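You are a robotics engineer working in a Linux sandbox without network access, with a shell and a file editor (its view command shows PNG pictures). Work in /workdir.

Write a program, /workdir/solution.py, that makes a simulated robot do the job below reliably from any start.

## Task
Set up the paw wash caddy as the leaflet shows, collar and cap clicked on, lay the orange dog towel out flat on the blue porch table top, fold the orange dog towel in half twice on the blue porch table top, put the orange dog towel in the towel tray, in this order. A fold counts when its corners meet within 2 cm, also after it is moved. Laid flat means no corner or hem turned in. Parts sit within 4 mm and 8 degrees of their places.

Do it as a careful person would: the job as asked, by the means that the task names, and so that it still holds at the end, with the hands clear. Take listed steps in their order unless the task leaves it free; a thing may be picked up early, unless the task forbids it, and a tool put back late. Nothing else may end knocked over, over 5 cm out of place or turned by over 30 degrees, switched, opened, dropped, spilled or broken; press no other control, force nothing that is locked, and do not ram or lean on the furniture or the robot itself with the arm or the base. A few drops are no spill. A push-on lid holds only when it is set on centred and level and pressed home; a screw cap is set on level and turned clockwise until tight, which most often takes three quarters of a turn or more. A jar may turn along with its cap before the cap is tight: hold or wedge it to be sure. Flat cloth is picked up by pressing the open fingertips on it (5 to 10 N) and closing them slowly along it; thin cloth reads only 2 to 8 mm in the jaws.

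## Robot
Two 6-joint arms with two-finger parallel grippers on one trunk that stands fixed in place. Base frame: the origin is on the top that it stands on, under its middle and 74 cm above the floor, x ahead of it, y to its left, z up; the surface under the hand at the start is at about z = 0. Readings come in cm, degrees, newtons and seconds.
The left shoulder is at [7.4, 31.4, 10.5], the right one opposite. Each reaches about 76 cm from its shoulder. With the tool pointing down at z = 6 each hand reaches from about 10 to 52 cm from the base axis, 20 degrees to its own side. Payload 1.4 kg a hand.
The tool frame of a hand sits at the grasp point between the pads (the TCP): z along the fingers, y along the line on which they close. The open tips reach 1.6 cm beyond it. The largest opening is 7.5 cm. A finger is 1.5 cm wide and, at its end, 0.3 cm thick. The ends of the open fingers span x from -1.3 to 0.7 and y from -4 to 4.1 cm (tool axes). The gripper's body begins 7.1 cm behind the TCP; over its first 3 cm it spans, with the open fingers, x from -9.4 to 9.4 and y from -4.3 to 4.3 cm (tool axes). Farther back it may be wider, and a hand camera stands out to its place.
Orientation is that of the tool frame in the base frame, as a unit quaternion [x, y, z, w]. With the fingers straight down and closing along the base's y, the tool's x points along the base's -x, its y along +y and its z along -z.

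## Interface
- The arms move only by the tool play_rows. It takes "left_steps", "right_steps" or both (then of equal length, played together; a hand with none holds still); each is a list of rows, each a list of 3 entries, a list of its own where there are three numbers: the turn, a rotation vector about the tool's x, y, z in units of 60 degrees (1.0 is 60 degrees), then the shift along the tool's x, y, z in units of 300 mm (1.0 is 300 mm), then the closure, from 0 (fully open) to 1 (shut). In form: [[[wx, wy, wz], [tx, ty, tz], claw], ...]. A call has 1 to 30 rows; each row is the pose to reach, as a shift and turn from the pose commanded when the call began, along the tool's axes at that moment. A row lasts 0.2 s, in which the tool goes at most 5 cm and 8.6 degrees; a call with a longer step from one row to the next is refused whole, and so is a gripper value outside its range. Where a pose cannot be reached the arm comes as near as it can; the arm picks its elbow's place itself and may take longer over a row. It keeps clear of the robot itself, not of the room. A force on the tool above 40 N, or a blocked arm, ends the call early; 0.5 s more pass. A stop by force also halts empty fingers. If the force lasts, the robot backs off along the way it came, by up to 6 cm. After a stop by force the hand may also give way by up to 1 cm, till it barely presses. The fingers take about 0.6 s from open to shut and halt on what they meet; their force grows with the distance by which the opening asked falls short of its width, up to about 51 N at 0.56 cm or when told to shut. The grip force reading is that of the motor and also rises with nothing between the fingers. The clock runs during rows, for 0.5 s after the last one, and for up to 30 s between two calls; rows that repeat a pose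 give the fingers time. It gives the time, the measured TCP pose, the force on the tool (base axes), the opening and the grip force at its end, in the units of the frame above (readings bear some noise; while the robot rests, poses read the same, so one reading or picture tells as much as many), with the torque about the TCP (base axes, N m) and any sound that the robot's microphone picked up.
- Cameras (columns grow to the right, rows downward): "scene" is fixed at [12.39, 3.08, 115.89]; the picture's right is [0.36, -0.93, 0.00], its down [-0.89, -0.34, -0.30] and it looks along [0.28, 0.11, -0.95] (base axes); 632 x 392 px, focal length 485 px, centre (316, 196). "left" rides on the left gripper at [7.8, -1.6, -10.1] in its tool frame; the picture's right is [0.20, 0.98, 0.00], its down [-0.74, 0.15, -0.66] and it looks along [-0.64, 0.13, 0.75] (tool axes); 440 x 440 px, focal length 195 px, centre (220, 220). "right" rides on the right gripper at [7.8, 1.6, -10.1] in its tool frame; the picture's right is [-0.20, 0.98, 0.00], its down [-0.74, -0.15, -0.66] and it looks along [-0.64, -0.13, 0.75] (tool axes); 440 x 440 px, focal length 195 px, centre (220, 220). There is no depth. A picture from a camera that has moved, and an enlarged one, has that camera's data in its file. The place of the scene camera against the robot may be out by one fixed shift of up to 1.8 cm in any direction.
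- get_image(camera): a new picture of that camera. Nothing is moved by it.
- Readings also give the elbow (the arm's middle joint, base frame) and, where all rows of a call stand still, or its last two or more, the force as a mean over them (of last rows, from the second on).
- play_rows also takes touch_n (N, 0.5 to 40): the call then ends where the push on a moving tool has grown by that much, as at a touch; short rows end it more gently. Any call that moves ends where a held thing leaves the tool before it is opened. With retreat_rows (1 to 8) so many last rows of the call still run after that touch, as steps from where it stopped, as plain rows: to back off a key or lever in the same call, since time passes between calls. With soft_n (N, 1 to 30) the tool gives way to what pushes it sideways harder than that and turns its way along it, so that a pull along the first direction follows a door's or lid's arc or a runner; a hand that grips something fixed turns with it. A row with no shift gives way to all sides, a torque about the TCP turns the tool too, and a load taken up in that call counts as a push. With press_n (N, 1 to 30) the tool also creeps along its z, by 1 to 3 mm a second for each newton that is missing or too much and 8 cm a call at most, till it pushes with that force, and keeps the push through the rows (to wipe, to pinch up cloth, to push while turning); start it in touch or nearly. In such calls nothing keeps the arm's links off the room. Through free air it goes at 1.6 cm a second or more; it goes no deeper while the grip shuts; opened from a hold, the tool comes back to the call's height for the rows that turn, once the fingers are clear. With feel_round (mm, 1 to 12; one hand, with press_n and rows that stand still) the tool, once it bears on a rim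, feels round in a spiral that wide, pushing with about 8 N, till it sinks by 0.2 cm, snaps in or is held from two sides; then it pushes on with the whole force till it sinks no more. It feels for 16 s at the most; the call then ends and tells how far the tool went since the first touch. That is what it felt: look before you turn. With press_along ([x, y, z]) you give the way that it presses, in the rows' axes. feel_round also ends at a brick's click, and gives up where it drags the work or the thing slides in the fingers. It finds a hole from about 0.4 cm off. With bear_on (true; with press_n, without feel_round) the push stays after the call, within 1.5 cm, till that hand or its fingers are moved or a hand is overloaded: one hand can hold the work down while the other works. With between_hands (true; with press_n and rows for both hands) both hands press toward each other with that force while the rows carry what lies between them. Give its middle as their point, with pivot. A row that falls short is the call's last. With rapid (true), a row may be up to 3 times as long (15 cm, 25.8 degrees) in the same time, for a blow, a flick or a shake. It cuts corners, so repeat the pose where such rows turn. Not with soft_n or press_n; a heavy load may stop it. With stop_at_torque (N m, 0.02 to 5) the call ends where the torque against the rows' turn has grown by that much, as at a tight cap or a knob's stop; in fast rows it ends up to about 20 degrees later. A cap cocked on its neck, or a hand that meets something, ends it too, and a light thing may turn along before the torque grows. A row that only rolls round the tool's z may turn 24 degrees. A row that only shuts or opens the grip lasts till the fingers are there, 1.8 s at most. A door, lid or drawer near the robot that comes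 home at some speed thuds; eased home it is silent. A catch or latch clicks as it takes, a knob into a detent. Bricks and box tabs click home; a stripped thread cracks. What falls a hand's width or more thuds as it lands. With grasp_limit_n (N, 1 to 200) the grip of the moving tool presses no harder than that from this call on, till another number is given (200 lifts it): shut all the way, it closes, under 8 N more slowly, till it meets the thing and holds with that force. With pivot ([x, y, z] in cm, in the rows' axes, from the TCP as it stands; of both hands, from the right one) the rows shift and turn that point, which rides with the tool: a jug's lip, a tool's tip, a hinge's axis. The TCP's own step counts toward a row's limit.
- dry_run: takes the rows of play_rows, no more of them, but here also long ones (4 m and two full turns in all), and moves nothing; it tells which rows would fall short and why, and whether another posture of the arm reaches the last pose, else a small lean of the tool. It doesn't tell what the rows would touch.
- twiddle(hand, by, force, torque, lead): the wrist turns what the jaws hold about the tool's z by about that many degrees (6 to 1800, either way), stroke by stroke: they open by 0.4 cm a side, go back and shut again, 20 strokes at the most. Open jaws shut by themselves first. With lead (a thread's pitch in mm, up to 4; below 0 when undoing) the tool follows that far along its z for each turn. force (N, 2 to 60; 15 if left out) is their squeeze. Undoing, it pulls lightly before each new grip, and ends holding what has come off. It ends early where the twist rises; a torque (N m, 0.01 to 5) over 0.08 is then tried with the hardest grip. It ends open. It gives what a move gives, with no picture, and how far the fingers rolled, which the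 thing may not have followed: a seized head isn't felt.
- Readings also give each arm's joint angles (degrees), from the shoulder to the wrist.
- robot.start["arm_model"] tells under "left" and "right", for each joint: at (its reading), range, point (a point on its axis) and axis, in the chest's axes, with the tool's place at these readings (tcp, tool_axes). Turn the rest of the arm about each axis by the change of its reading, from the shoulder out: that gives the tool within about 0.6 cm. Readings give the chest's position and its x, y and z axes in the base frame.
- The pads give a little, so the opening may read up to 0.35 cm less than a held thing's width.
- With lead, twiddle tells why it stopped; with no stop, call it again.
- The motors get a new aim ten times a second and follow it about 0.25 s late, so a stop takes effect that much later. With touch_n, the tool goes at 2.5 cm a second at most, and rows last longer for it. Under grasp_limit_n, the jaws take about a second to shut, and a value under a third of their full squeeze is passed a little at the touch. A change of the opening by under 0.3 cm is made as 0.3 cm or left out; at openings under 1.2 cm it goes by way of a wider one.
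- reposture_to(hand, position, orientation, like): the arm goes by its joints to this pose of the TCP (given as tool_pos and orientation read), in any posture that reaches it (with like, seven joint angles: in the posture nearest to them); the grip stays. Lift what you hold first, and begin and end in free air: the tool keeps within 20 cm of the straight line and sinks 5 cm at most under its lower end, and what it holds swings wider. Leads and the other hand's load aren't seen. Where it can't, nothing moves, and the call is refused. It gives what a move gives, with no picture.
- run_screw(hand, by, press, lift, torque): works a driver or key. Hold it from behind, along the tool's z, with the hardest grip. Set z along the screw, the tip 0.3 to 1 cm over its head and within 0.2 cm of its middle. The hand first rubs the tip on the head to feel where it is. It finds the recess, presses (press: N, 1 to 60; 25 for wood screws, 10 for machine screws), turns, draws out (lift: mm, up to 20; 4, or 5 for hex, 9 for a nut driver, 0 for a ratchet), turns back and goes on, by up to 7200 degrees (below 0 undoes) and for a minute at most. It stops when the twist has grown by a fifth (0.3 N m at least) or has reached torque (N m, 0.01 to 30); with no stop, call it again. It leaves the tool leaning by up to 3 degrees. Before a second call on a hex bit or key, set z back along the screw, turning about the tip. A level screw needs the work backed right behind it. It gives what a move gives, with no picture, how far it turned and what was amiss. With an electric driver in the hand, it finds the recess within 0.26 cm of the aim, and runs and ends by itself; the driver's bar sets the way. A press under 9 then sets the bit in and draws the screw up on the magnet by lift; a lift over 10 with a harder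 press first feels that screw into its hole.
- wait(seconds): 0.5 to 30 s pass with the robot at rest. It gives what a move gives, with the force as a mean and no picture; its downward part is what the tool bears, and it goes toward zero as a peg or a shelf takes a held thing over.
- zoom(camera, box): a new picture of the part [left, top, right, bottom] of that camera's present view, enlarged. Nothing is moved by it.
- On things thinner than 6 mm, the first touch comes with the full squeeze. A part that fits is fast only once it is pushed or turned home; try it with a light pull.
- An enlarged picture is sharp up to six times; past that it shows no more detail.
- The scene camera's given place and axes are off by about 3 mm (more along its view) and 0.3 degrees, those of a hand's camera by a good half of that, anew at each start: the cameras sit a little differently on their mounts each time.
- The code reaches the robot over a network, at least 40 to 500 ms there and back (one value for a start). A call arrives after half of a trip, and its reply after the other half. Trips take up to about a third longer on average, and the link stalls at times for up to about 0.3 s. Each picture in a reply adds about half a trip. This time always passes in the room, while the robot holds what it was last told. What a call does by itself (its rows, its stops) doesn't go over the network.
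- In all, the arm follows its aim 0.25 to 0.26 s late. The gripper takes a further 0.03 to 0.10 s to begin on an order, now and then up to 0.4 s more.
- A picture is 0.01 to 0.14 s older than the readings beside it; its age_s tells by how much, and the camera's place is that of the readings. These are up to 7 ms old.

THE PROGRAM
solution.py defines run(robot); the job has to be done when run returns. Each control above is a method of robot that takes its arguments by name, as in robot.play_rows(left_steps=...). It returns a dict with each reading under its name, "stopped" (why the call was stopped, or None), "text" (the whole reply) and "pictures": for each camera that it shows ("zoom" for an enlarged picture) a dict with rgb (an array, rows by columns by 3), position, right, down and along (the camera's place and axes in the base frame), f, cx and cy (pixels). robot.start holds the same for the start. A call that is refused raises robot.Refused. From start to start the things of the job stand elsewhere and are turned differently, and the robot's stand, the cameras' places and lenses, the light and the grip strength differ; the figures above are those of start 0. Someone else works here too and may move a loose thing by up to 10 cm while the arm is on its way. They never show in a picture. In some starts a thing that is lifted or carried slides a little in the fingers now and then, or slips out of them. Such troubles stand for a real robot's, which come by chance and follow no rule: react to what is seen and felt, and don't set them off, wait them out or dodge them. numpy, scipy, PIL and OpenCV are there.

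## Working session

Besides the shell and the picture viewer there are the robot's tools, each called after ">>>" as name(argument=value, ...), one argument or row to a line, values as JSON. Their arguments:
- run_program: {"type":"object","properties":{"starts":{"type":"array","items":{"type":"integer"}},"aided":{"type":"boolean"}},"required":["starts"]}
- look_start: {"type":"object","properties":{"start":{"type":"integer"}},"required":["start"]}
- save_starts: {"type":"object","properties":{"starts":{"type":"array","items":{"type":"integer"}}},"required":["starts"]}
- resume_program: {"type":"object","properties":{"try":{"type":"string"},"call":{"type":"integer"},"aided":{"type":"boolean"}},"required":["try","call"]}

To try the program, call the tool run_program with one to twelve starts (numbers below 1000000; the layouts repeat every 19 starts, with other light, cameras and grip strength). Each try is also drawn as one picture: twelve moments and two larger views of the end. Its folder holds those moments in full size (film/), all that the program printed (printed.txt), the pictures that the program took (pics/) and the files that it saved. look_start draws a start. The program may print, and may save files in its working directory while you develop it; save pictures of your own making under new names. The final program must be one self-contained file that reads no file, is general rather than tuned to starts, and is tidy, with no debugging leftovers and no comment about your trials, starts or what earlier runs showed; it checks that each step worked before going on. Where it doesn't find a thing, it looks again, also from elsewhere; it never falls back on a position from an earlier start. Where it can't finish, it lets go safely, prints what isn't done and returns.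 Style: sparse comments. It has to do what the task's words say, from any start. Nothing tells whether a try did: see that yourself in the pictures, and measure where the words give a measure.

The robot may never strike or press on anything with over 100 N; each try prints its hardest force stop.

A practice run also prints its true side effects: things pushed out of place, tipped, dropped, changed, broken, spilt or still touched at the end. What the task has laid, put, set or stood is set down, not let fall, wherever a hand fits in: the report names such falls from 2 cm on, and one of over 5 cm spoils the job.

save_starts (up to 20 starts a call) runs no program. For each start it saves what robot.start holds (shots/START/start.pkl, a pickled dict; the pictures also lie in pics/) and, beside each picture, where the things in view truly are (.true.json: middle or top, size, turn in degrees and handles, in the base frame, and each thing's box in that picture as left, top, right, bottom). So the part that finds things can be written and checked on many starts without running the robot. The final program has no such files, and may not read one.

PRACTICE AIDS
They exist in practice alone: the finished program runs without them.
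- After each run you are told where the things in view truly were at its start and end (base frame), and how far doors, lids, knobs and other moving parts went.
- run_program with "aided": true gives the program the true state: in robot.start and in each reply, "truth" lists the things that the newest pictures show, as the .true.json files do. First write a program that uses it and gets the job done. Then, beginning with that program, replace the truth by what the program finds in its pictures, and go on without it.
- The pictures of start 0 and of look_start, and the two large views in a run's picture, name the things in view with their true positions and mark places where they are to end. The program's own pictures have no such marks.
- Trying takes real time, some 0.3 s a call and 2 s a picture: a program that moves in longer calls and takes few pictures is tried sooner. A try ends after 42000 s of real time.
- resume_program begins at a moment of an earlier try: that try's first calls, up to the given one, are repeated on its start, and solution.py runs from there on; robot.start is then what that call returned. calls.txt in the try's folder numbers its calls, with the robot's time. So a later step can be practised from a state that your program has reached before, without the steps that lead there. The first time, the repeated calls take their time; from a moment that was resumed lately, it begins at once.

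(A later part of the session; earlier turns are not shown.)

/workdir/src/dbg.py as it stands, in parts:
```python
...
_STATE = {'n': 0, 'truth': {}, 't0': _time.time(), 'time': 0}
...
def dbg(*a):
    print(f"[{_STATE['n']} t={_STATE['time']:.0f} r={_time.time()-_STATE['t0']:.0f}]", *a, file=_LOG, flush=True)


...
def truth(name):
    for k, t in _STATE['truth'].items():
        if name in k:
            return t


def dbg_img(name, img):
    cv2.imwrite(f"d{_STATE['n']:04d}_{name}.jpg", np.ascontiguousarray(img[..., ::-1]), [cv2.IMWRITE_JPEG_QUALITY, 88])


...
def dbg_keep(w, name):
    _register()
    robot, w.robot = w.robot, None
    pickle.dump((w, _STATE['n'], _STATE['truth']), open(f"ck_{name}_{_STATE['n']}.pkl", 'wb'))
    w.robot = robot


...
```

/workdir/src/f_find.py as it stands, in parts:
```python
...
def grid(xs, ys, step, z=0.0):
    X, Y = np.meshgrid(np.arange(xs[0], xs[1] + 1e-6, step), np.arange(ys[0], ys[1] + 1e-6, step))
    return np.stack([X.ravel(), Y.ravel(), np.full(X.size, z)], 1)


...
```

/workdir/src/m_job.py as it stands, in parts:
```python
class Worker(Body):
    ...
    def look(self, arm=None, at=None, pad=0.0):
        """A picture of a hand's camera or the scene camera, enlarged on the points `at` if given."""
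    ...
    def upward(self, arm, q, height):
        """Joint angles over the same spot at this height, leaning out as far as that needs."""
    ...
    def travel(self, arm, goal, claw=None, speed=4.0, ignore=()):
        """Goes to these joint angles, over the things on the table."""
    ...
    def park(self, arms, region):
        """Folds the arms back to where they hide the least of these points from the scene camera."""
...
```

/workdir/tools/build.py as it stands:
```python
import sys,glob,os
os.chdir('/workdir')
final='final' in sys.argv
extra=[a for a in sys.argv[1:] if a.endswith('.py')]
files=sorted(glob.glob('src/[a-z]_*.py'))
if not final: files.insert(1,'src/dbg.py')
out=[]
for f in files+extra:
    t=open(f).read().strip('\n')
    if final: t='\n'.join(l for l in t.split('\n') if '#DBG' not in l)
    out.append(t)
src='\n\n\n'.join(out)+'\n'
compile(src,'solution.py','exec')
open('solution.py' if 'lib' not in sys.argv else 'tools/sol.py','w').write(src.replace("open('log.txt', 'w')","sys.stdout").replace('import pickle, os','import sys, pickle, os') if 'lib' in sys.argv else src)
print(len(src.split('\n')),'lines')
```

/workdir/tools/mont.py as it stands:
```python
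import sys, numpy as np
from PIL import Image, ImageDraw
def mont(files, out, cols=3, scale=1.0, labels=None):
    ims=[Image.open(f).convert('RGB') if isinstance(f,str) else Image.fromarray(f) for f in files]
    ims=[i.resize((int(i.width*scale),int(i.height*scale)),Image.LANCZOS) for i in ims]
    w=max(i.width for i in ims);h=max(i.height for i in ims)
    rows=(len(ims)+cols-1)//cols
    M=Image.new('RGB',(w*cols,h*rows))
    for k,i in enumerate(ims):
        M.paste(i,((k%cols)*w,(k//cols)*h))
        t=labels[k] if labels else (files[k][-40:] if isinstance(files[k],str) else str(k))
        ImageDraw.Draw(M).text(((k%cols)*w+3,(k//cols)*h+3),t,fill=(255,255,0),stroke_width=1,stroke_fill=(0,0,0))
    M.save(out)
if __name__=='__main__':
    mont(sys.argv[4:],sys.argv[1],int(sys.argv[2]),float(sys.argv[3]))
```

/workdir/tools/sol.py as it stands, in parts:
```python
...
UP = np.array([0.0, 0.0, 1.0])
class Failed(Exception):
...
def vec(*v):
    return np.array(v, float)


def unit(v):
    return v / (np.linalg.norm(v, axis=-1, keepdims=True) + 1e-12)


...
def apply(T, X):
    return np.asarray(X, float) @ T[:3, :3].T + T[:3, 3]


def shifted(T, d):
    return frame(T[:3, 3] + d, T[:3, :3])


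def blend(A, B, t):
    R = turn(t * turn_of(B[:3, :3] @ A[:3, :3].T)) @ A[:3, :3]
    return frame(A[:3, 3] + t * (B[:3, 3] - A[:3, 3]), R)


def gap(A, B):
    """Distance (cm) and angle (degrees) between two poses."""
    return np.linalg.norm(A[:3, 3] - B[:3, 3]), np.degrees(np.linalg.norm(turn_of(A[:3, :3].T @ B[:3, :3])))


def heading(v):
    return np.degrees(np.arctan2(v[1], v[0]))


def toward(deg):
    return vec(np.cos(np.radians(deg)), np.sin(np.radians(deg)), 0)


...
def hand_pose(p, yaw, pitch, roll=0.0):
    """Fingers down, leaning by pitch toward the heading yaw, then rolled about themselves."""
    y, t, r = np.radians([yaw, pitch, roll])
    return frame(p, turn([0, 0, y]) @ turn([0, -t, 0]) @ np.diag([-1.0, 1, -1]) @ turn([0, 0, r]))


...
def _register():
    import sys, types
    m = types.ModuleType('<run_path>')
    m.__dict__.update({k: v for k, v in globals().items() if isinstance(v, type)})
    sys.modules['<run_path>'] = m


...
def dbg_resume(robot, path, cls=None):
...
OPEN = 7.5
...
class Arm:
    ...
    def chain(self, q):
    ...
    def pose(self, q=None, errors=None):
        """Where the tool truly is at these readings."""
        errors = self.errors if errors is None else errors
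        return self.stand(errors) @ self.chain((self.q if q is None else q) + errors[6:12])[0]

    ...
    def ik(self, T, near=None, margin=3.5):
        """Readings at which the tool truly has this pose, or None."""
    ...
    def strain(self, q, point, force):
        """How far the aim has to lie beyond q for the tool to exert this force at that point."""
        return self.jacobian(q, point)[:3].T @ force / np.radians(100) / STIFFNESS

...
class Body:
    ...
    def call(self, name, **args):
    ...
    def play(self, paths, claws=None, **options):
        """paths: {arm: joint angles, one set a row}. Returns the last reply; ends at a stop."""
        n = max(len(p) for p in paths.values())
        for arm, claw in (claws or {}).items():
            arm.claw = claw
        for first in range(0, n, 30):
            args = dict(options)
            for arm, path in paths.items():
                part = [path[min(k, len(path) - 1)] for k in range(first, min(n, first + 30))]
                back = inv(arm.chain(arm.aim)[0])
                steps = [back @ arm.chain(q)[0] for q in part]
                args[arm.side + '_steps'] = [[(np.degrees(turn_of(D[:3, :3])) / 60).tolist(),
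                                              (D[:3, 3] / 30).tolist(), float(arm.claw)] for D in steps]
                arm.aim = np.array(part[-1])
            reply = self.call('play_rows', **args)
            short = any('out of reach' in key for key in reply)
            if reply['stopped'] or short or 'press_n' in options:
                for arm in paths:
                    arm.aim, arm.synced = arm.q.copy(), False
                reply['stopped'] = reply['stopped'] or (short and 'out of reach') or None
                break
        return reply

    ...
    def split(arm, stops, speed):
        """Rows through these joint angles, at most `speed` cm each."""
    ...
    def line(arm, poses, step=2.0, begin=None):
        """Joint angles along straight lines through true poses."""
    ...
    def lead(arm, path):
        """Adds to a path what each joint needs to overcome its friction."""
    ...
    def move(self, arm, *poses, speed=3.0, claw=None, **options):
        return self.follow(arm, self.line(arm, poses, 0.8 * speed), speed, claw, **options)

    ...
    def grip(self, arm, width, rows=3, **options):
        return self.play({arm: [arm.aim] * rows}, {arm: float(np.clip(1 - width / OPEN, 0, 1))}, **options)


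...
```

```bash
cd /workdir && python3 - <<'E'
s=open('src/b_arm.py').read()
s=s.replace('''        for arm, claw in (claws or {}).items():
            arm.claw = claw
''','''        claws = {arm: np.atleast_1d((claws or {}).get(arm, arm.claw)) for arm in paths}
''')
s=s.replace('''                part = [path[min(k, len(path) - 1)] for k in range(first, min(n, first + 30))]
''','''                part, shut = ([rows[min(k, len(rows) - 1)] for k in range(first, min(n, first + 30))]
                              for rows in (path, claws[arm]))
''')
s=s.replace('''(D[:3, 3] / 30).tolist(), float(arm.claw)] for D in steps]
                arm.aim = np.array(part[-1])''','''(D[:3, 3] / 30).tolist(), float(c)] for D, c in zip(steps, shut)]
                arm.aim, arm.claw = np.array(part[-1]), shut[-1]''')
open('src/b_arm.py','w').write(s)
E
python3 tools/build.py lib; python3 - <<'E'
import sys,pickle
sys.path.insert(0,'/workdir/tools')
import sol
from sol import *
sol._register()
w=dbg_resume(None,'017_start2/ck_both_296.pkl')
a=w.right
print(a.range, a.base)
for z in (1.6,10,20,30,40,48):
  print('z',z)
  for r in (15,20,25,30,35,40,45,50,55,60,65):
    ok=[p for p in range(-30,111,5) if a.ik(hand_pose(a.base+r*toward(30)+z*UP,30,p)) is not None]
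    print('  r',r,(min(ok),max(ok)) if ok else None,end='')
  print()
for r in (25,40,48,55,60):
  print('r',r,end=': ')
  for sw in range(-135,136,15):
    ok=[p for p in range(-40,41,5) if a.ik(hand_pose(a.base+r*toward(30)+1.6*UP,30+sw,p)) is not None]
    print(sw,(min(ok),max(ok)) if ok else None,end=' ')
  print()
E
```

```text
1500 lines
[[-148.  173.]
 [ -88.  118.]
 [   2.  175.]
 [ -88.   88.]
 [   2.  178.]
 [-118.  118.]] [  6.01 -30.     0.  ]
z 1.6
  r 15 (-30, 45)  r 20 (-30, 50)  r 25 (-30, 55)  r 30 (-25, 60)  r 35 (-20, 75)  r 40 (-10, 80)  r 45 (0, 80)  r 50 (10, 85)  r 55 (20, 90)  r 60 (30, 95)  r 65 (45, 100)
z 10
  r 15 (-20, 55)  r 20 (-20, 65)  r 25 (-15, 75)  r 30 (-10, 75)  r 35 (-5, 85)  r 40 (0, 90)  r 45 (10, 90)  r 50 (15, 95)  r 55 (25, 95)  r 60 (40, 100)  r 65 (50, 105)
z 20
  r 15 (20, 70)  r 20 (15, 80)  r 25 (10, 95)  r 30 (10, 100)  r 35 (15, 105)  r 40 (20, 105)  r 45 (25, 105)  r 50 (30, 105)  r 55 (40, 110)  r 60 (50, 110)  r 65 (60, 110)
z 30
  r 15 (45, 90)  r 20 (40, 100)  r 25 (35, 110)  r 30 (35, 110)  r 35 (35, 110)  r 40 (35, 110)  r 45 (40, 110)  r 50 (50, 110)  r 55 (55, 110)  r 60 (65, 110)  r 65 (75, 110)
z 40
  r 15 (65, 110)  r 20 (60, 110)  r 25 (55, 110)  r 30 (55, 110)  r 35 (55, 110)  r 40 (55, 110)  r 45 (60, 110)  r 50 (65, 110)  r 55 (75, 110)  r 60 (80, 110)  r 65 (90, 110)
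z 48
  r 15 (80, 110)  r 20 (75, 110)  r 25 (70, 110)  r 30 (70, 110)  r 35 (70, 110)  r 40 (75, 110)  r 45 (80, 110)  r 50 (85, 110)  r 55 (90, 110)  r 60 (100, 110)  r 65 (110, 110)
r 25: -135 (-40, -20) -120 (-40, 5) -105 (-40, 25) -90 (-40, 40) -75 (-40, 40) -60 (-40, 40) -45 (-40, 40) -30 (-40, 40) -15 (-35, 40) 0 (-35, 40) 15 (-35, 40) 30 (-40, 40) 45 (-40, 40) 60 (-40, 40) 75 (-40, 40) 90 (-40, 40) 105 (-40, 25) 120 (-40, 5) 135 (-40, -20) 
r 40: -135 None -120 (-40, 0) -105 (-40, 30) -90 (-40, 40) -75 (-40, 40) -60 (-25, 40) -45 (-15, 40) -30 (-15, 40) -15 (-10, 40) 0 (-10, 40) 15 (-10, 40) 30 (-15, 40) 45 (-15, 40) 60 (-25, 40) 75 (-40, 40) 90 (-40, 40) 105 (-40, 30) 120 (-40, 0) 135 None 
r 48: -135 None -120 (-40, -5) -105 (-40, 20) -90 (-40, 40) -75 (-10, 40) -60 (0, 40) -45 (0, 40) -30 (5, 40) -15 (5, 40) 0 (5, 40) 15 (5, 40) 30 (5, 40) 45 (0, 40) 60 (0, 40) 75 (-10, 40) 90 (-40, 40) 105 (-40, 20) 120 (-40, -5) 135 None 
r 55: -135 None -120 (-40, -10) -105 (-40, -30) -90 None -75 None -60 (25, 40) -45 (25, 40) -30 (20, 40) -15 (20, 40) 0 (20, 40) 15 (20, 40) 30 (20, 40) 45 (25, 40) 60 (25, 40) 75 None 90 None 105 (-40, -30) 120 (-40, -10) 135 None 
r 60: -135 None -120 (-40, -35) -105 None -90 None -75 None -60 None -45 (40, 40) -30 (35, 40) -15 (30, 40) 0 (30, 40) 15 (30, 40) 30 (35, 40) 45 (40, 40) 60 None 75 None 90 None 105 None 120 (-40, -35) 135 None 
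```

```bash
cd /workdir
cat > src/p_cloth.py <<'E'
def tip_pose(p, yaw, pitch):
    """The hand's pose that has the lowest corners of its fingertips about p."""
    T = hand_pose(p, yaw, pitch)
    return shifted(T, -T[:3, :3] @ vec(np.interp(pitch, [-8, 8], [-1.1, 0.5]), 0, 1.6))


class Draper(Fitter):
    """Handles the towel."""

    def tip(self, arm):
        return apply(arm.pose(), vec(0, 0, 1.6))

    def pinch(self, arm, p, yaw, pitch, span=4.0, force=6.0):
        q = arm.ik(tip_pose([p[0], p[1], 9], yaw, pitch), margin=1)
        if q is None:
            q = self.upward(arm, arm.ik(tip_pose([p[0], p[1], 0], yaw, pitch)), 10)
        self.travel(arm, q, 1 - span / OPEN)
        self.move(arm, tip_pose([p[0], p[1], 2.5], yaw, pitch), speed=2)
        self.move(arm, tip_pose([p[0], p[1], 0.2], yaw, pitch), speed=0.7)
        dbg('down', self.tip(arm), arm.force)
        rest = arm.aim.copy()
        self.play({arm: self.split(arm, [rest + arm.strain(arm.q, self.tip(arm), -force * UP)], 0.7)})
        dbg('pressed', self.tip(arm), arm.force)
        dbg_img('pressed', self.look(arm).rgb)
        claws = np.linspace(arm.claw, 1, 9)[1:]
        self.play({arm: [arm.aim] * 10}, {arm: claws}, grasp_limit_n=200)
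        dbg('shut', self.tip(arm), arm.force, arm.opening, _STATE['reply'][arm.side + '_gripper_force'])
        dbg_img('shut', self.look(arm).rgb)
E
cat >> src/dbg.py <<'E'


def dbg_towel(w, name='', box=None):
    v = w.look(None, box if box is not None else grid((18, 60), (-26, 22), 6, 2.0), 0)
    dbg_img('towel_' + name, v.rgb)
    t = truth('dog towel')
    if t:
        c = np.array(t['own_corners'])
        dbg('towel', name, c.tolist(), 'open', t['lies_open'], 'top', t['top_z'], 'sides', np.linalg.norm(c - np.roll(c, 1, 0), axis=1))
    return v
E
cat > /tmp/exp.py <<'E'
def run(robot):
    w=dbg_resume(robot,'017_start2/ck_both_296.pkl',Draper)
    arm=w.right
    c=vec(26.2,-16.9,0); d=unit(vec(13,13,0))
    p=c+2.2*d
    w.pinch(arm,p,heading(d),10)
    w.move(arm,tip_pose(p+8*UP,heading(d),10),speed=2)
    dbg('lifted',arm.opening); dbg_img('lift',w.look(arm).rgb)
    w.move(arm,tip_pose(vec(34,-8,25),35,40),tip_pose(vec(38,-4,47),35,78),speed=3)
    w.call('wait',seconds=1)
    dbg('high',w.tip(arm),arm.opening); dbg_towel(w,'high')
    L=w.left
    w.travel(L,L.ik(hand_pose(vec(26,16,22),-45,75)))
    dbg_img('side',w.look(L).rgb)
    dbg_keep(w,'hung')
    w.park([L],grid((22,58),(-26,22),6,2.0))
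    w.move(arm,tip_pose(vec(50,10,44),42,88),speed=3)
    w.move(arm,tip_pose(vec(40,-2,25),38,45),tip_pose(vec(30,-14,8),30,15),tip_pose(vec(25,-20,2),25,10),speed=2.5)
    dbg_towel(w,'laid')
    dbg_keep(w,'laid')
    w.grip(arm,4); w.move(arm,shifted(arm.pose(),8*UP)); w.park([arm],grid((22,58),(-26,22),6,2.0))
    dbg_towel(w,'free')
E
python3 tools/build.py /tmp/exp.py
```

```text
1564 lines
```

>>> resume_program(
  try="017_start2",
  call=296,
  aided=true,
)

```text
start 2: the program ran to its end; ended at 458 s after 22 calls; force stops 0; side effects: none; picture: runs/018_start2/film.png
truly, at the start (base frame, cm): paw washer middle [25.9, 12.1, 4.1], turned 2.0 degrees; paw soap middle [31.5, 32.7, 5.0], turned 131.0 degrees; paw balm stick middle [37.3, 16.5, 3.8], turned 30.0 degrees; mud brush middle [45.9, 17.1, 3.5], turned 145.0 degrees; bristle liner middle [24.3, 31.6, 4.5], turned 85.0 degrees; splash collar middle [53.5, 45.2, 1.4], turned 125.0 degrees; balm cap middle [40.5, 58.3, 1.1], turned -74.0 degrees; orange dog towel middle [39.3, -4.0, 2.3], its own corners [[42.2, -6.6, 0.4], [51.3, -1.4, 0.3], [44.8, -5.9, 2.0], [25.8, -17.2, 1.2]], 27% lying open; blue porch table top top [57.5, 0.0, 0.0], turned -180.0 degrees; tray top [40.0, -35.0, 0.4], turned -90.0 degrees; towel tray middle [40.0, -35.0, 1.5], turned -90.0 degrees; paw wash caddy middle [50.0, 29.5, 1.5], turned -90.0 degrees
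truly, at the end (base frame, cm): paw washer middle [53.1, 32.8, 4.6], turned 42.0 degrees; paw soap middle [54.1, 25.2, 5.5], turned 119.0 degrees; paw balm stick middle [46.1, 25.2, 4.3], turned 47.0 degrees; mud brush middle [45.4, 33.0, 4.0], turned 167.0 degrees; bristle liner middle [53.0, 32.8, 5.4], turned 48.0 degrees; splash collar middle [53.1, 32.8, 8.9], turned 110.0 degrees; balm cap middle [46.1, 25.2, 7.5], turned -120.0 degrees; orange dog towel middle [38.6, -4.4, 1.1], its own corners [[37.0, 15.9, 0.3], [49.6, 3.1, 0.3], [40.4, -3.2, 0.8], [22.8, -22.7, 1.5]], 57% lying open; blue porch table top top [57.5, 0.0, 0.0], turned -180.0 degrees; tray top [40.0, -35.0, 0.4], turned -90.0 degrees; towel tray middle [40.0, -35.0, 1.5], turned -90.0 degrees; paw wash caddy middle [50.0, 29.5, 1.5], turned -90.0 degrees
```

```bash
cd /workdir && R=runs/018_start2; grep -v travel $R/log.txt | sed 's/  */ /g' | cut -c1-220; python3 tools/mont.py v/a.png 4 0.8 $R/d*.jpg
```

```text
[299 t=423 r=28] down [ 27.89 -15.11 0.35] [-0.2 -0.5 3.4]
[300 t=424 r=30] pressed [ 27.84 -15.1 0.24] [ 0.9 -0.4 13. ]
[302 t=428 r=38] shut [ 27.42 -14.63 0.23] [-0.4 1. 10.8] 0.28 54.8
[304 t=430 r=44] lifted 0.28
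[307 t=437 r=57] high [38.1 -3.76 46.4 ] 0.28
[308 t=437 r=58] towel high [[36.4, 7.0, 11.8], [37.9, -9.8, 3.2], [36.3, -5.2, 30.4], [36.0, -5.4, 44.4]] open 0.12 top 49.5 sides [34.88 18.93 27.63 14. ]
[314 t=452 r=97] towel laid [[37.0, 15.8, 0.3], [49.6, 3.1, 0.3], [40.4, -3.2, 0.8], [22.8, -21.2, 3.2]] open 0.54 top 4.9 sides [39.74 17.89 11.16 25.29]
[318 t=458 r=103] towel free [[37.0, 15.9, 0.3], [49.6, 3.1, 0.3], [40.4, -3.2, 0.8], [22.8, -22.7, 1.5]] open 0.57 top 3.7 sides [41.15 17.96 11.16 26.28]
```

View /workdir/v/a.png

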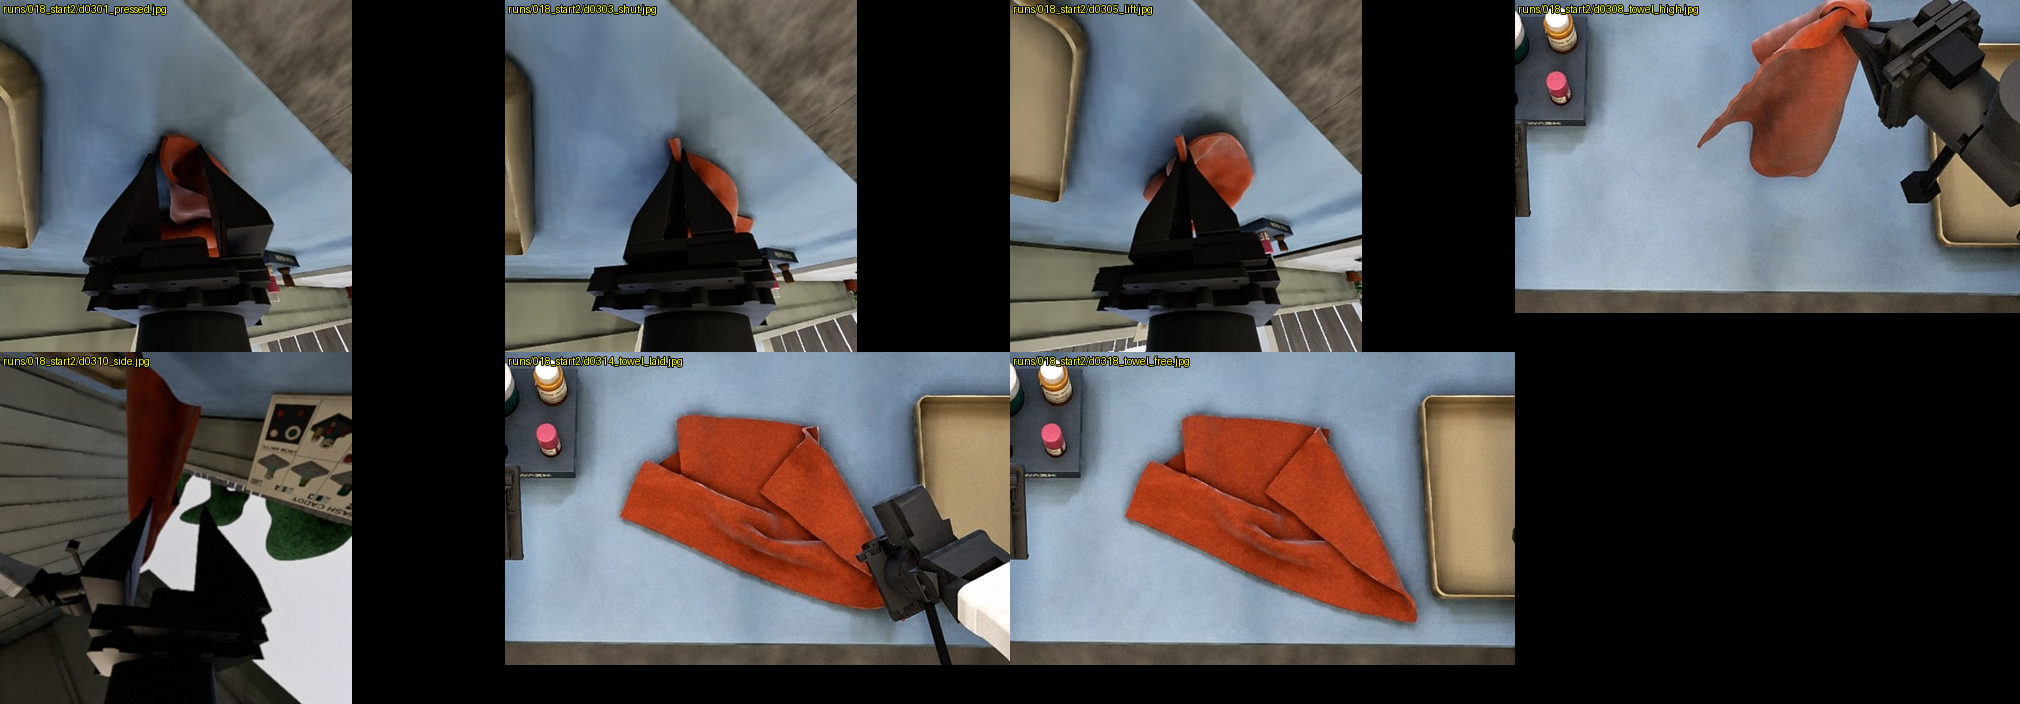

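```bash
cd /workdir && R=runs/018_start2; ls $R/film; python3 tools/mont.py v/a.png 2 1.5 $R/d0308*.jpg $R/d0318*.jpg
```

```text
00_381s.png
01_381s.png
02_402s.png
03_402s.png
04_402s.png
05_423s.png
06_423s.png
07_446s.png
08_446s.png
09_446s.png
10_458s.png
11_458s.png
```

View /workdir/v/a.png

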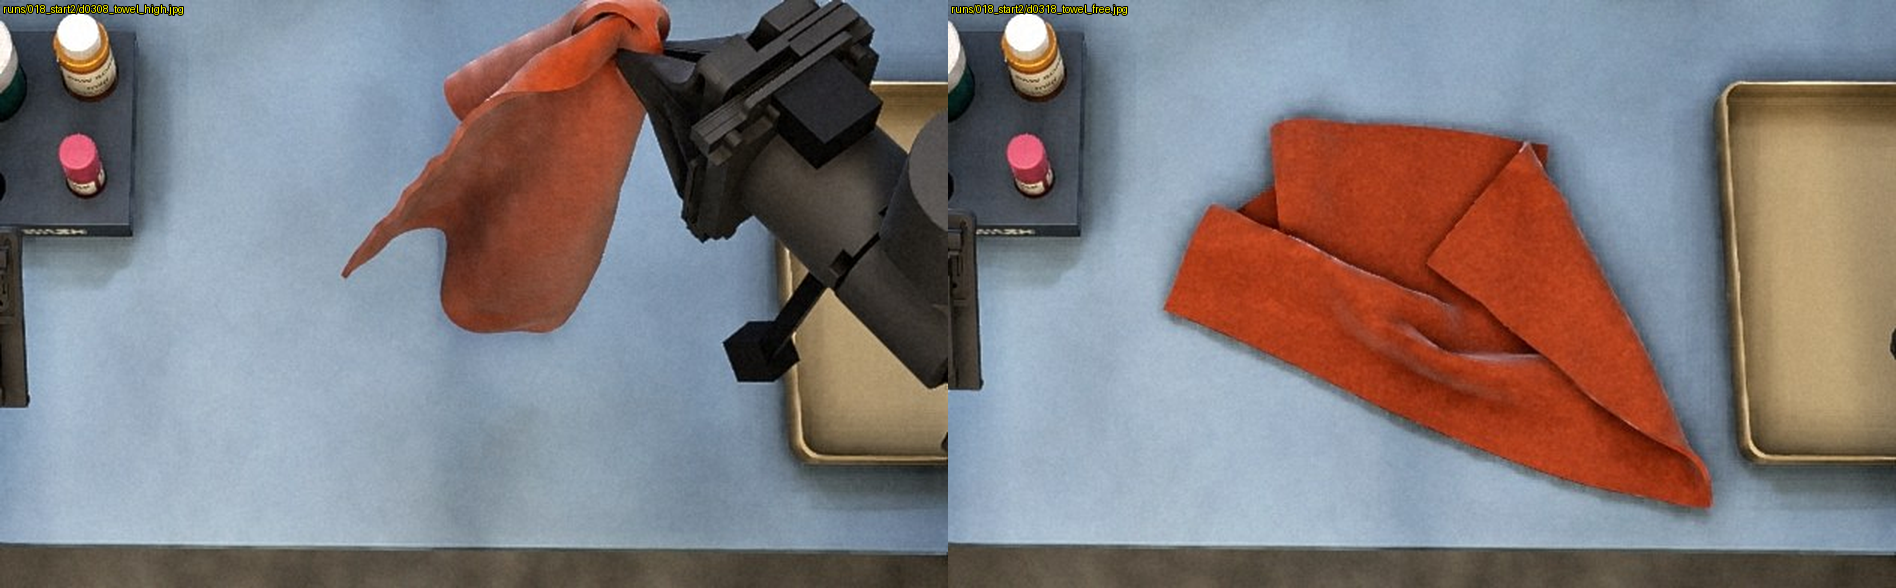

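View /workdir/runs/018_start2/film.png

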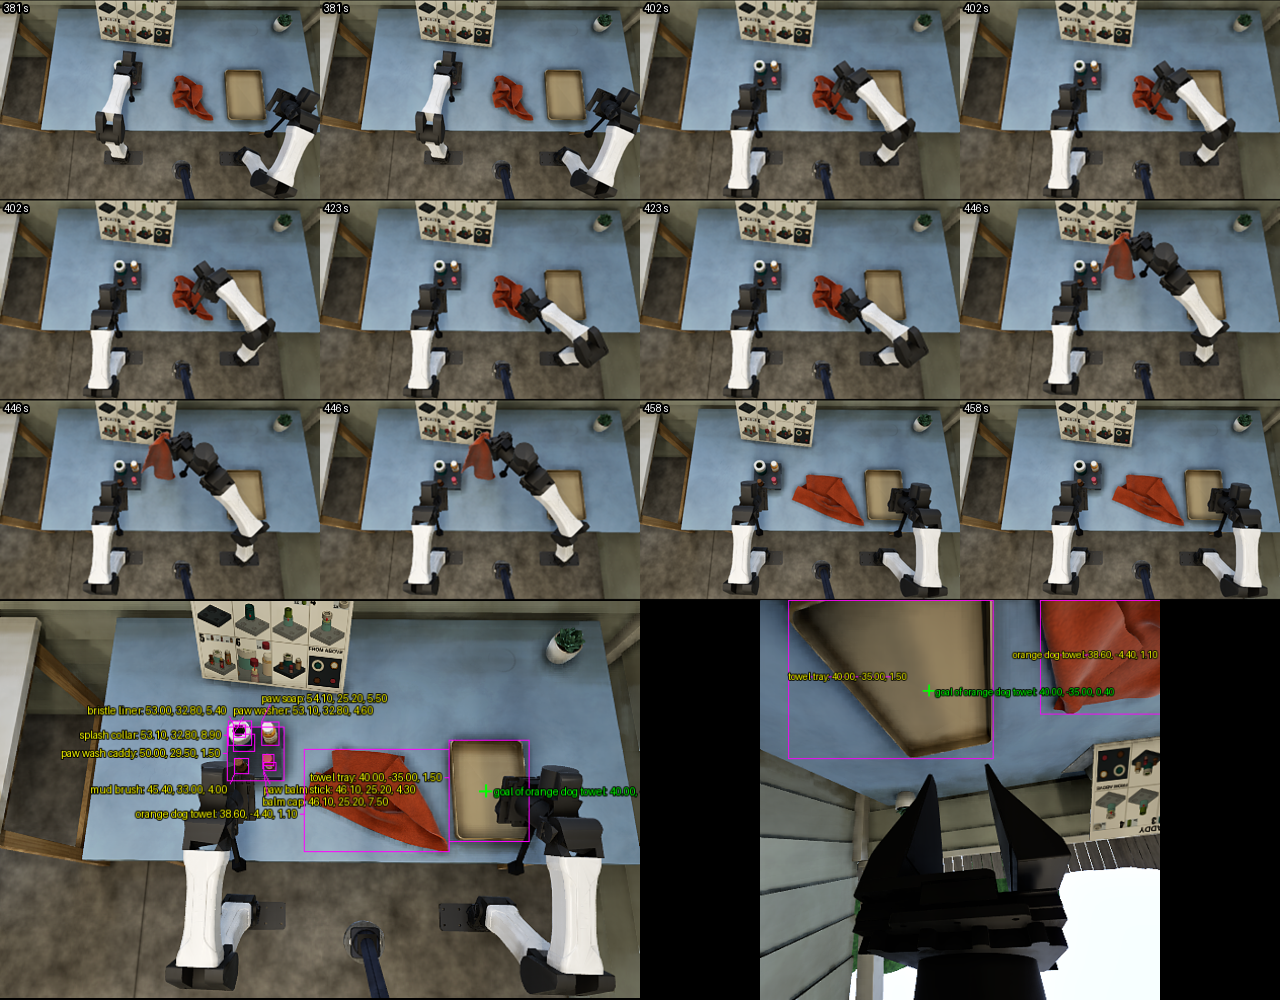

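```bash
cd /workdir
cat >> src/p_cloth.py <<'E'

    def leaning(self, arm, p, yaw, pitch):
        """The hand's pose at p with the least lean, from pitch on, that is well within reach."""
        for lean in np.arange(pitch, 110, 2.0):
            if arm.ik(tip_pose(p, yaw, lean), arm.q, margin=7) is not None:
                return tip_pose(p, yaw, lean)
        raise Failed(f'the {arm.side} hand cannot reach {np.round(p)}')

    def carry(self, routes, speed=2.5):
        """Moves the hands together through their lists of poses."""
        paths, last = {arm: [] for arm in routes}, {arm: arm.q for arm in routes}
        for k in range(len(next(iter(routes.values())))):
            begins = {arm: arm.pose(last[arm]) for arm in routes}
            n = int(max(max(far / speed, angle / 4) for far, angle in (gap(begins[a], routes[a][k]) for a in routes))) + 1
            for arm, route in routes.items():
                for t in np.arange(1, n + 1) / n:
                    last[arm] = self.line(arm, [blend(begins[arm], route[k], t)], 99, last[arm])[-1]
                    paths[arm].append(last[arm])
        aims = {arm: self.lead(arm, path) for arm, path in paths.items()}
        rows = {arm: [] for arm in routes}
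        for k in range(len(paths[arm])):
            ends = {arm: (aims[arm][k - 1] if k else arm.aim, aims[arm][k]) for arm in routes}
            n = int(max(max(far / 4.8, angle / 8) for far, angle in
                        (gap(arm.chain(a)[0], arm.chain(b)[0]) for arm, (a, b) in ends.items()))) + 1
            for arm, (a, b) in ends.items():
                rows[arm] += [a + (b - a) * t / n for t in range(1, n + 1)]
        return self.play(rows)
E
cat > /tmp/exp.py <<'E'
def run(robot):
    w=dbg_resume(robot,'018_start2/ck_laid_314.pkl',Draper)
    L,R=w.arms
    w.grip(R,4); w.move(R,shifted(R.pose(),8*UP))
    dbg_towel(w,'a')
    w.pinch(L,vec(38.0,13.6,0),-10,10,3.5)
    w.pinch(R,vec(25.5,-20.3,0),20,10,3.5)
    dbg_keep(w,'both')
    def both(x,half,z,pitch=10,y0=-1.5):
        return {a:w.leaning(a,vec(x,y0+a.out*half,z),-10*a.out,pitch) for a in w.arms}
    def go(*ps,speed=2.5):
        w.carry({a:[p[a] for p in ps] for a in w.arms},speed)
        dbg('at',w.tip(L),w.tip(R),L.opening,R.opening,L.force,R.force)
    go(both(34,17,10),both(36,17,22),both(40,17,36))
    dbg_towel(w,'up')
    for half in (18.5,19.5,20.5):
        go(both(40,half,36),speed=1); dbg_towel(w,'h')
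    dbg_keep(w,'up')
    go(both(55,19.5,35))
    go(both(52,19.5,27),both(40,19.5,14),both(30,19.5,4),both(25,19.5,1.0))
    dbg_towel(w,'laid')
    w.play({a:[a.aim]*3 for a in w.arms},{a:0.5 for a in w.arms})
    w.carry({a:[shifted(a.pose(),7*UP)] for a in w.arms})
    w.park(w.arms,grid((22,58),(-26,22),6,2.0))
    dbg_towel(w,'free'); dbg_keep(w,'flat')
E
python3 tools/build.py /tmp/exp.py
```

```text
1594 lines
```

>>> resume_program(
  try="018_start2",
  call=314,
  aided=true,
)

```text
start 2: the program ran to its end; ended at 510 s after 33 calls; force stops 0; side effects: none; picture: runs/019_start2/film.png
truly, at the start (base frame, cm): paw washer middle [25.9, 12.1, 4.1], turned 2.0 degrees; paw soap middle [31.5, 32.7, 5.0], turned 131.0 degrees; paw balm stick middle [37.3, 16.5, 3.8], turned 30.0 degrees; mud brush middle [45.9, 17.1, 3.5], turned 145.0 degrees; bristle liner middle [24.3, 31.6, 4.5], turned 85.0 degrees; splash collar middle [53.5, 45.2, 1.4], turned 125.0 degrees; balm cap middle [40.5, 58.3, 1.1], turned -74.0 degrees; orange dog towel middle [39.3, -4.0, 2.3], its own corners [[42.2, -6.6, 0.4], [51.3, -1.4, 0.3], [44.8, -5.9, 2.0], [25.8, -17.2, 1.2]], 27% lying open; blue porch table top top [57.5, 0.0, 0.0], turned -180.0 degrees; tray top [40.0, -35.0, 0.4], turned -90.0 degrees; towel tray middle [40.0, -35.0, 1.5], turned -90.0 degrees; paw wash caddy middle [50.0, 29.5, 1.5], turned -90.0 degrees
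truly, at the end (base frame, cm): paw washer middle [53.1, 32.8, 4.6], turned 42.0 degrees; paw soap middle [54.1, 25.2, 5.5], turned 119.0 degrees; paw balm stick middle [46.1, 25.2, 4.3], turned 47.0 degrees; mud brush middle [45.4, 33.0, 4.0], turned 167.0 degrees; bristle liner middle [53.0, 32.8, 5.4], turned 48.0 degrees; splash collar middle [53.1, 32.8, 8.9], turned 110.0 degrees; balm cap middle [46.1, 25.2, 7.5], turned -120.0 degrees; orange dog towel middle [36.3, -1.7, 0.5], its own corners [[23.3, 18.2, 0.3], [50.7, 17.2, 0.3], [42.7, -5.5, 0.8], [22.2, -21.6, 0.8]], 85% lying open; blue porch table top top [57.5, 0.0, 0.0], turned -180.0 degrees; tray top [40.0, -35.0, 0.4], turned -90.0 degrees; towel tray middle [40.0, -35.0, 1.5], turned -90.0 degrees; paw wash caddy middle [50.0, 29.5, 1.5], turned -90.0 degrees
```

```bash
cd /workdir && R=$(ls -d runs/* | tail -1); grep -v travel $R/log.txt | sed 's/  */ /g' | cut -c1-220; python3 tools/mont.py v/a.png 4 0.75 $R/d*.jpg
```

```text
[317 t=456 r=82] towel a [[37.0, 15.9, 0.3], [49.6, 3.1, 0.3], [40.4, -3.2, 0.8], [22.8, -22.7, 1.5]] open 0.57 top 3.7 sides [41.15 17.96 11.16 26.28]
[320 t=462 r=87] down [38.35 13.5 0.46] [ 0.6 -0.1 3.1]
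[321 t=463 r=89] pressed [38.33 13.52 0.33] [ 0.5 0.3 10.2]
[323 t=472 r=112] shut [38.38 13.21 0.33] [-0.1 -0.1 9.7] 0.4 17.1
[327 t=476 r=125] down [ 25.61 -20.35 0.34] [-0.5 0.5 6.4]
[328 t=477 r=129] pressed [ 25.61 -20.33 0.3 ] [ 0.6 -1. 11.3]
[330 t=486 r=162] shut [ 25.47 -19.74 0.25] [-1.4 0.3 12.1] 0.4 17.3
[332 t=490 r=180] at [40.15 15.2 36.14] [ 40.38 -18.26 35.9 ] 0.37 0.34 [-1.8 0.7 -4. ] [-1.8 -1.2 -3.8]
[333 t=490 r=181] towel up [[38.4, 15.2, 34.4], [42.6, 14.1, 10.4], [40.2, -6.9, 21.6], [37.4, -19.0, 34.1]] open 0.22 top 38.3 sides [34.22 24.39 23.92 17.62]
[334 t=492 r=186] at [39.62 16.59 36.67] [ 40.01 -19.28 36.25] 0.37 0.37 [ 0.5 -1.9 2.5] [0.9 3.1 2.2]
[335 t=492 r=188] towel h [[37.8, 16.4, 35.0], [40.1, 14.3, 11.0], [39.8, -6.6, 23.0], [37.0, -19.9, 34.5]] open 0.17 top 38.7 sides [36.31 24.2 24.1 17.8 ]
[336 t=493 r=192] at [39.92 16.75 36.44] [ 40.14 -19.77 36.05] 0.37 0.37 [-0.5 -2.9 -0.4] [0.8 2.9 2.9]
[337 t=493 r=193] towel h [[38.0, 16.6, 34.8], [41.4, 14.0, 10.8], [40.2, -6.7, 23.3], [37.0, -20.3, 34.4]] open 0.19 top 38.6 sides [36.92 24.38 24.21 17.84]
[338 t=495 r=197] at [40.04 17.32 36.85] [ 40.17 -20.24 36.1 ] 0.37 0.4 [ 1.1 -4.5 1.9] [1.3 4.3 1.1]
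[339 t=495 r=198] towel h [[38.1, 17.0, 35.2], [41.1, 14.1, 11.3], [40.8, -6.4, 24.2], [37.0, -20.6, 34.4]] open 0.18 top 38.6 sides [37.62 24.26 24.22 17.89]
[340 t=498 r=207] at [55.22 17.03 35.05] [ 55.3 -19.73 34.78] 0.37 0.37 [-0.8 -1.6 -1.9] [-1.6 0.6 -2.5]
[341 t=503 r=228] at [25.83 16.76 1.45] [ 25.53 -19.94 1.15] 0.37 0.37 [ 1.4 -2.6 0.2] [1.4 1.6 0.5]
[342 t=503 r=230] towel laid [[23.7, 16.6, 1.1], [50.7, 17.2, 0.3], [42.7, -5.6, 0.8], [22.4, -20.0, 1.5]] open 0.83 top 3.6 sides [36.63 27.02 24.17 24.9 ]
[347 t=510 r=239] towel free [[23.3, 18.2, 0.3], [50.7, 17.2, 0.3], [42.7, -5.5, 0.8], [22.2, -21.6, 0.8]] open 0.85 top 3.0 sides [39.82 27.42 24.07 26.07]
```

View /workdir/v/a.png

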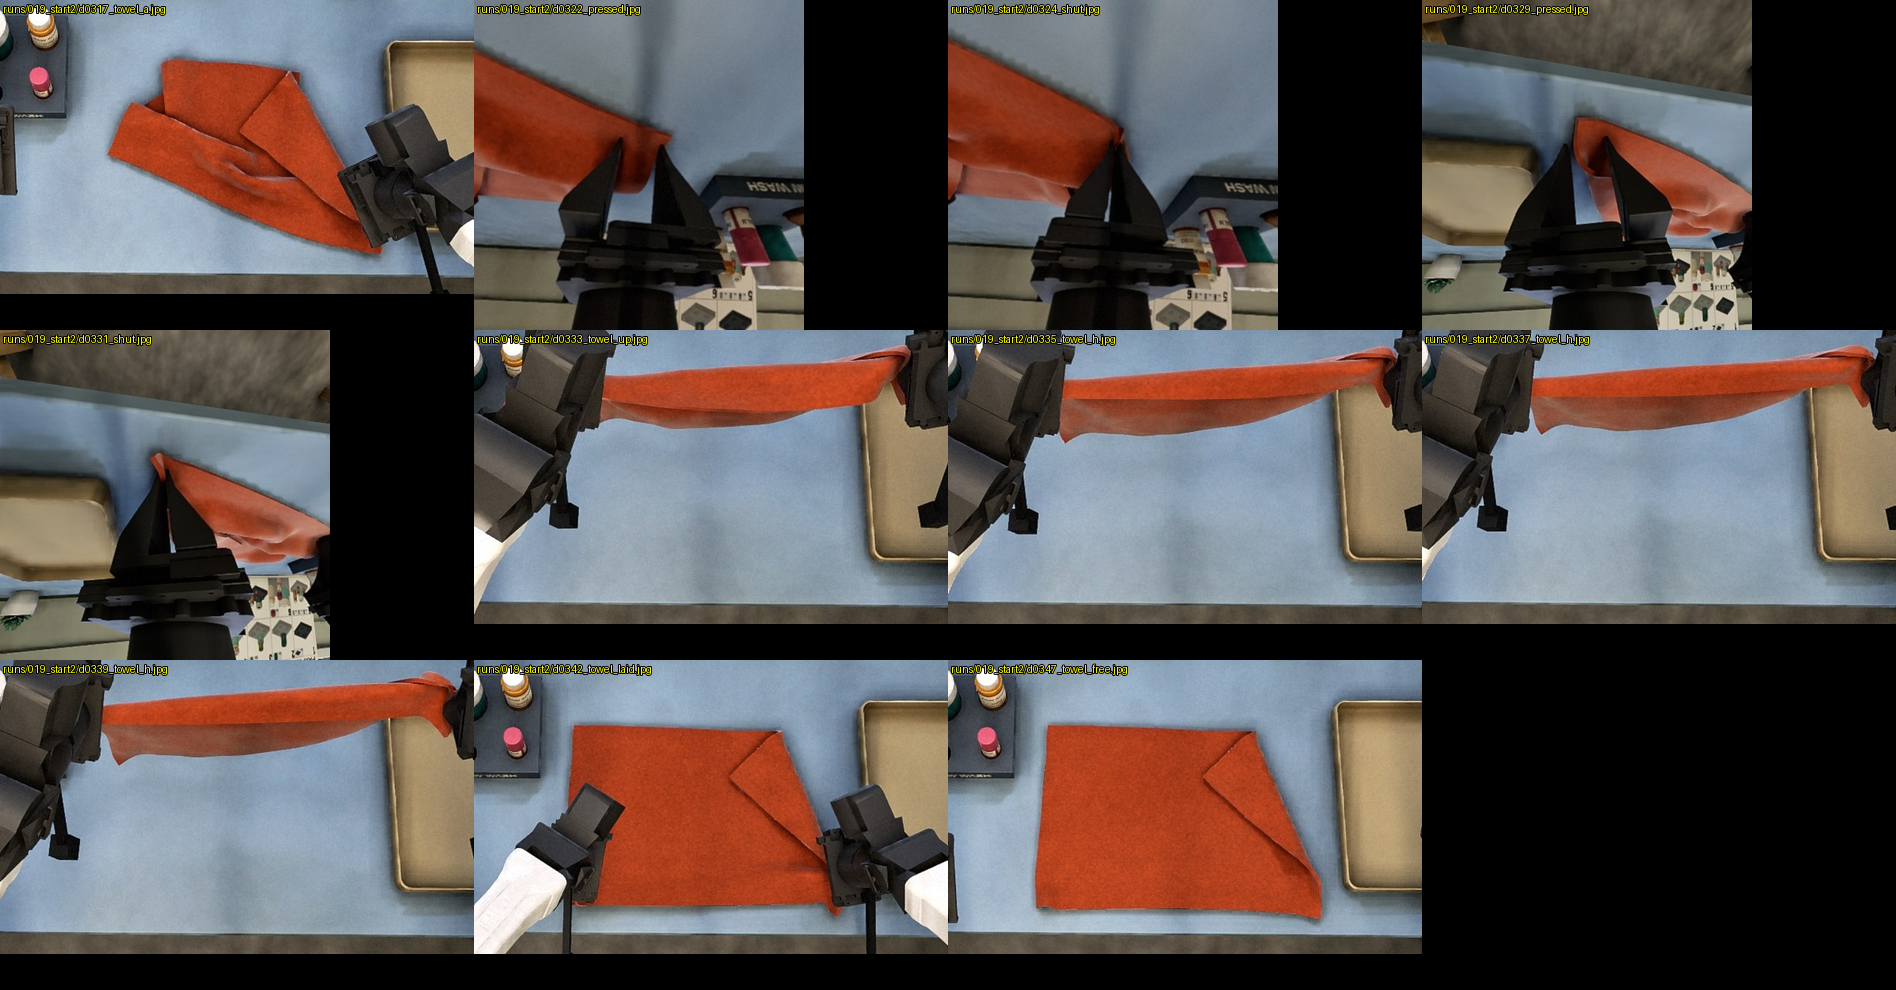

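```bash
cd /workdir
ls runs/019_start2/*.pkl; cat > /tmp/exp.py <<'E'
def run(robot):
    w=dbg_resume(robot,'019_start2/ck_up_339.pkl',Draper)
    L,R=w.arms
    box=np.array([(x,y,z) for x in (34,46) for y in (-22,20) for z in (5,40)])
    def both(x,half,z,pitch=10,y0=-1.5):
        return {a:w.leaning(a,vec(x,y0+a.out*half,z),-10*a.out,pitch) for a in w.arms}
    def go(*ps,speed=2.5):
        w.carry({a:[p[a] for p in ps] for a in w.arms},speed)
    dbg_towel(w,'0',box); dbg_img('r',w.look(R).rgb)
    go(both(40,18,36)); dbg_towel(w,'slack',box)
    def shake(d,n=3):
        rows={}
        for a in w.arms:
            T=a.pose(); qs=[a.ik(shifted(T,s*d),a.q,0.5) for s in (1,-1)]
            rows[a]=[qs[0]]+[qs[1],qs[0]]*n+[a.aim]*3
        w.play(rows,rapid=True)
    shake(vec(0,0,-3)); dbg_towel(w,'z',box)
    shake(vec(5,0,0)); dbg_towel(w,'x',box)
    shake(vec(0,5,0)); dbg_towel(w,'y',box)
E
python3 tools/build.py /tmp/exp.py
```

```text
runs/019_start2/ck_both_331.pkl
runs/019_start2/ck_flat_347.pkl
runs/019_start2/ck_up_339.pkl
1588 lines
```

>>> resume_program(
  try="019_start2",
  call=339,
  aided=true,
)

```text
start 2: the program crashed; ended at 497 s after 4 calls; force stops 0; side effects: pw towel is still touched; picture: runs/020_start2/film.png
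truly, at the start (base frame, cm): paw washer middle [25.9, 12.1, 4.1], turned 2.0 degrees; paw soap middle [31.5, 32.7, 5.0], turned 131.0 degrees; paw balm stick middle [37.3, 16.5, 3.8], turned 30.0 degrees; mud brush middle [45.9, 17.1, 3.5], turned 145.0 degrees; bristle liner middle [24.3, 31.6, 4.5], turned 85.0 degrees; splash collar middle [53.5, 45.2, 1.4], turned 125.0 degrees; balm cap middle [40.5, 58.3, 1.1], turned -74.0 degrees; orange dog towel middle [39.3, -4.0, 2.3], its own corners [[42.2, -6.6, 0.4], [51.3, -1.4, 0.3], [44.8, -5.9, 2.0], [25.8, -17.2, 1.2]], 27% lying open; blue porch table top top [57.5, 0.0, 0.0], turned -180.0 degrees; tray top [40.0, -35.0, 0.4], turned -90.0 degrees; towel tray middle [40.0, -35.0, 1.5], turned -90.0 degrees; paw wash caddy middle [50.0, 29.5, 1.5], turned -90.0 degrees
truly, at the end (base frame, cm): paw washer middle [53.1, 32.8, 4.6], turned 42.0 degrees; paw soap middle [54.1, 25.2, 5.5], turned 119.0 degrees; paw balm stick middle [46.1, 25.2, 4.3], turned 47.0 degrees; mud brush middle [45.4, 33.0, 4.0], turned 167.0 degrees; bristle liner middle [53.0, 32.8, 5.4], turned 48.0 degrees; splash collar middle [53.1, 32.8, 8.9], turned 110.0 degrees; balm cap middle [46.1, 25.2, 7.5], turned -120.0 degrees; orange dog towel middle [41.6, -2.8, 26.1], its own corners [[38.6, 16.1, 34.4], [42.3, 14.2, 10.4], [40.7, -7.0, 22.3], [37.4, -19.9, 34.2]], 21% lying open; blue porch table top top [57.5, 0.0, 0.0], turned -180.0 degrees; tray top [40.0, -35.0, 0.4], turned -90.0 degrees; paw wash caddy middle [50.0, 29.5, 1.5], turned -90.0 degrees; towel tray middle [40.0, -35.0, 1.5], turned -90.0 degrees
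Traceback (most recent call last):
  File "solution.py", line 1585, in run
    shake(vec(0,0,-3)); dbg_towel(w,'z',box)
    ~~~~~^^^^^^^^^^^^^
  File "solution.py", line 1584, in shake
    w.play(rows,rapid=True)
    ~~~~~~^^^^^^^^^^^^^^^^^
  File "solution.py", line 413, in play
    steps = [back @ arm.chain(q)[0] for q in part]
                    ~~~~~~~~~^^^
  File "solution.py", line 267, in chain
    for point, axis, a in zip(self.points, self.axes, np.radians(q - self.zero)):
                                                                 ~~^~~~~~~~~~~
TypeError: unsupported operand type(s) for -: 'NoneType' and 'float'
```

```bash
cd /workdir && R=$(ls -d runs/* | tail -1); grep -v travel $R/log.txt | sed 's/  */ /g' | cut -c1-220; python3 tools/mont.py v/a.png 3 0.8 $R/d*.jpg
```

```text
[340 t=0 r=93] towel 0 [[38.1, 17.0, 35.2], [40.6, 14.1, 11.3], [40.5, -6.5, 24.2], [37.0, -20.6, 34.4]] open 0.17 top 38.6 sides [37.62 24.2 24.31 17.75]
[343 t=497 r=98] towel slack [[38.6, 16.1, 34.4], [43.5, 14.0, 10.5], [40.9, -6.9, 22.3], [37.4, -19.8, 34.2]] open 0.2 top 38.4 sides [35.92 24.49 24.14 17.9 ]
```

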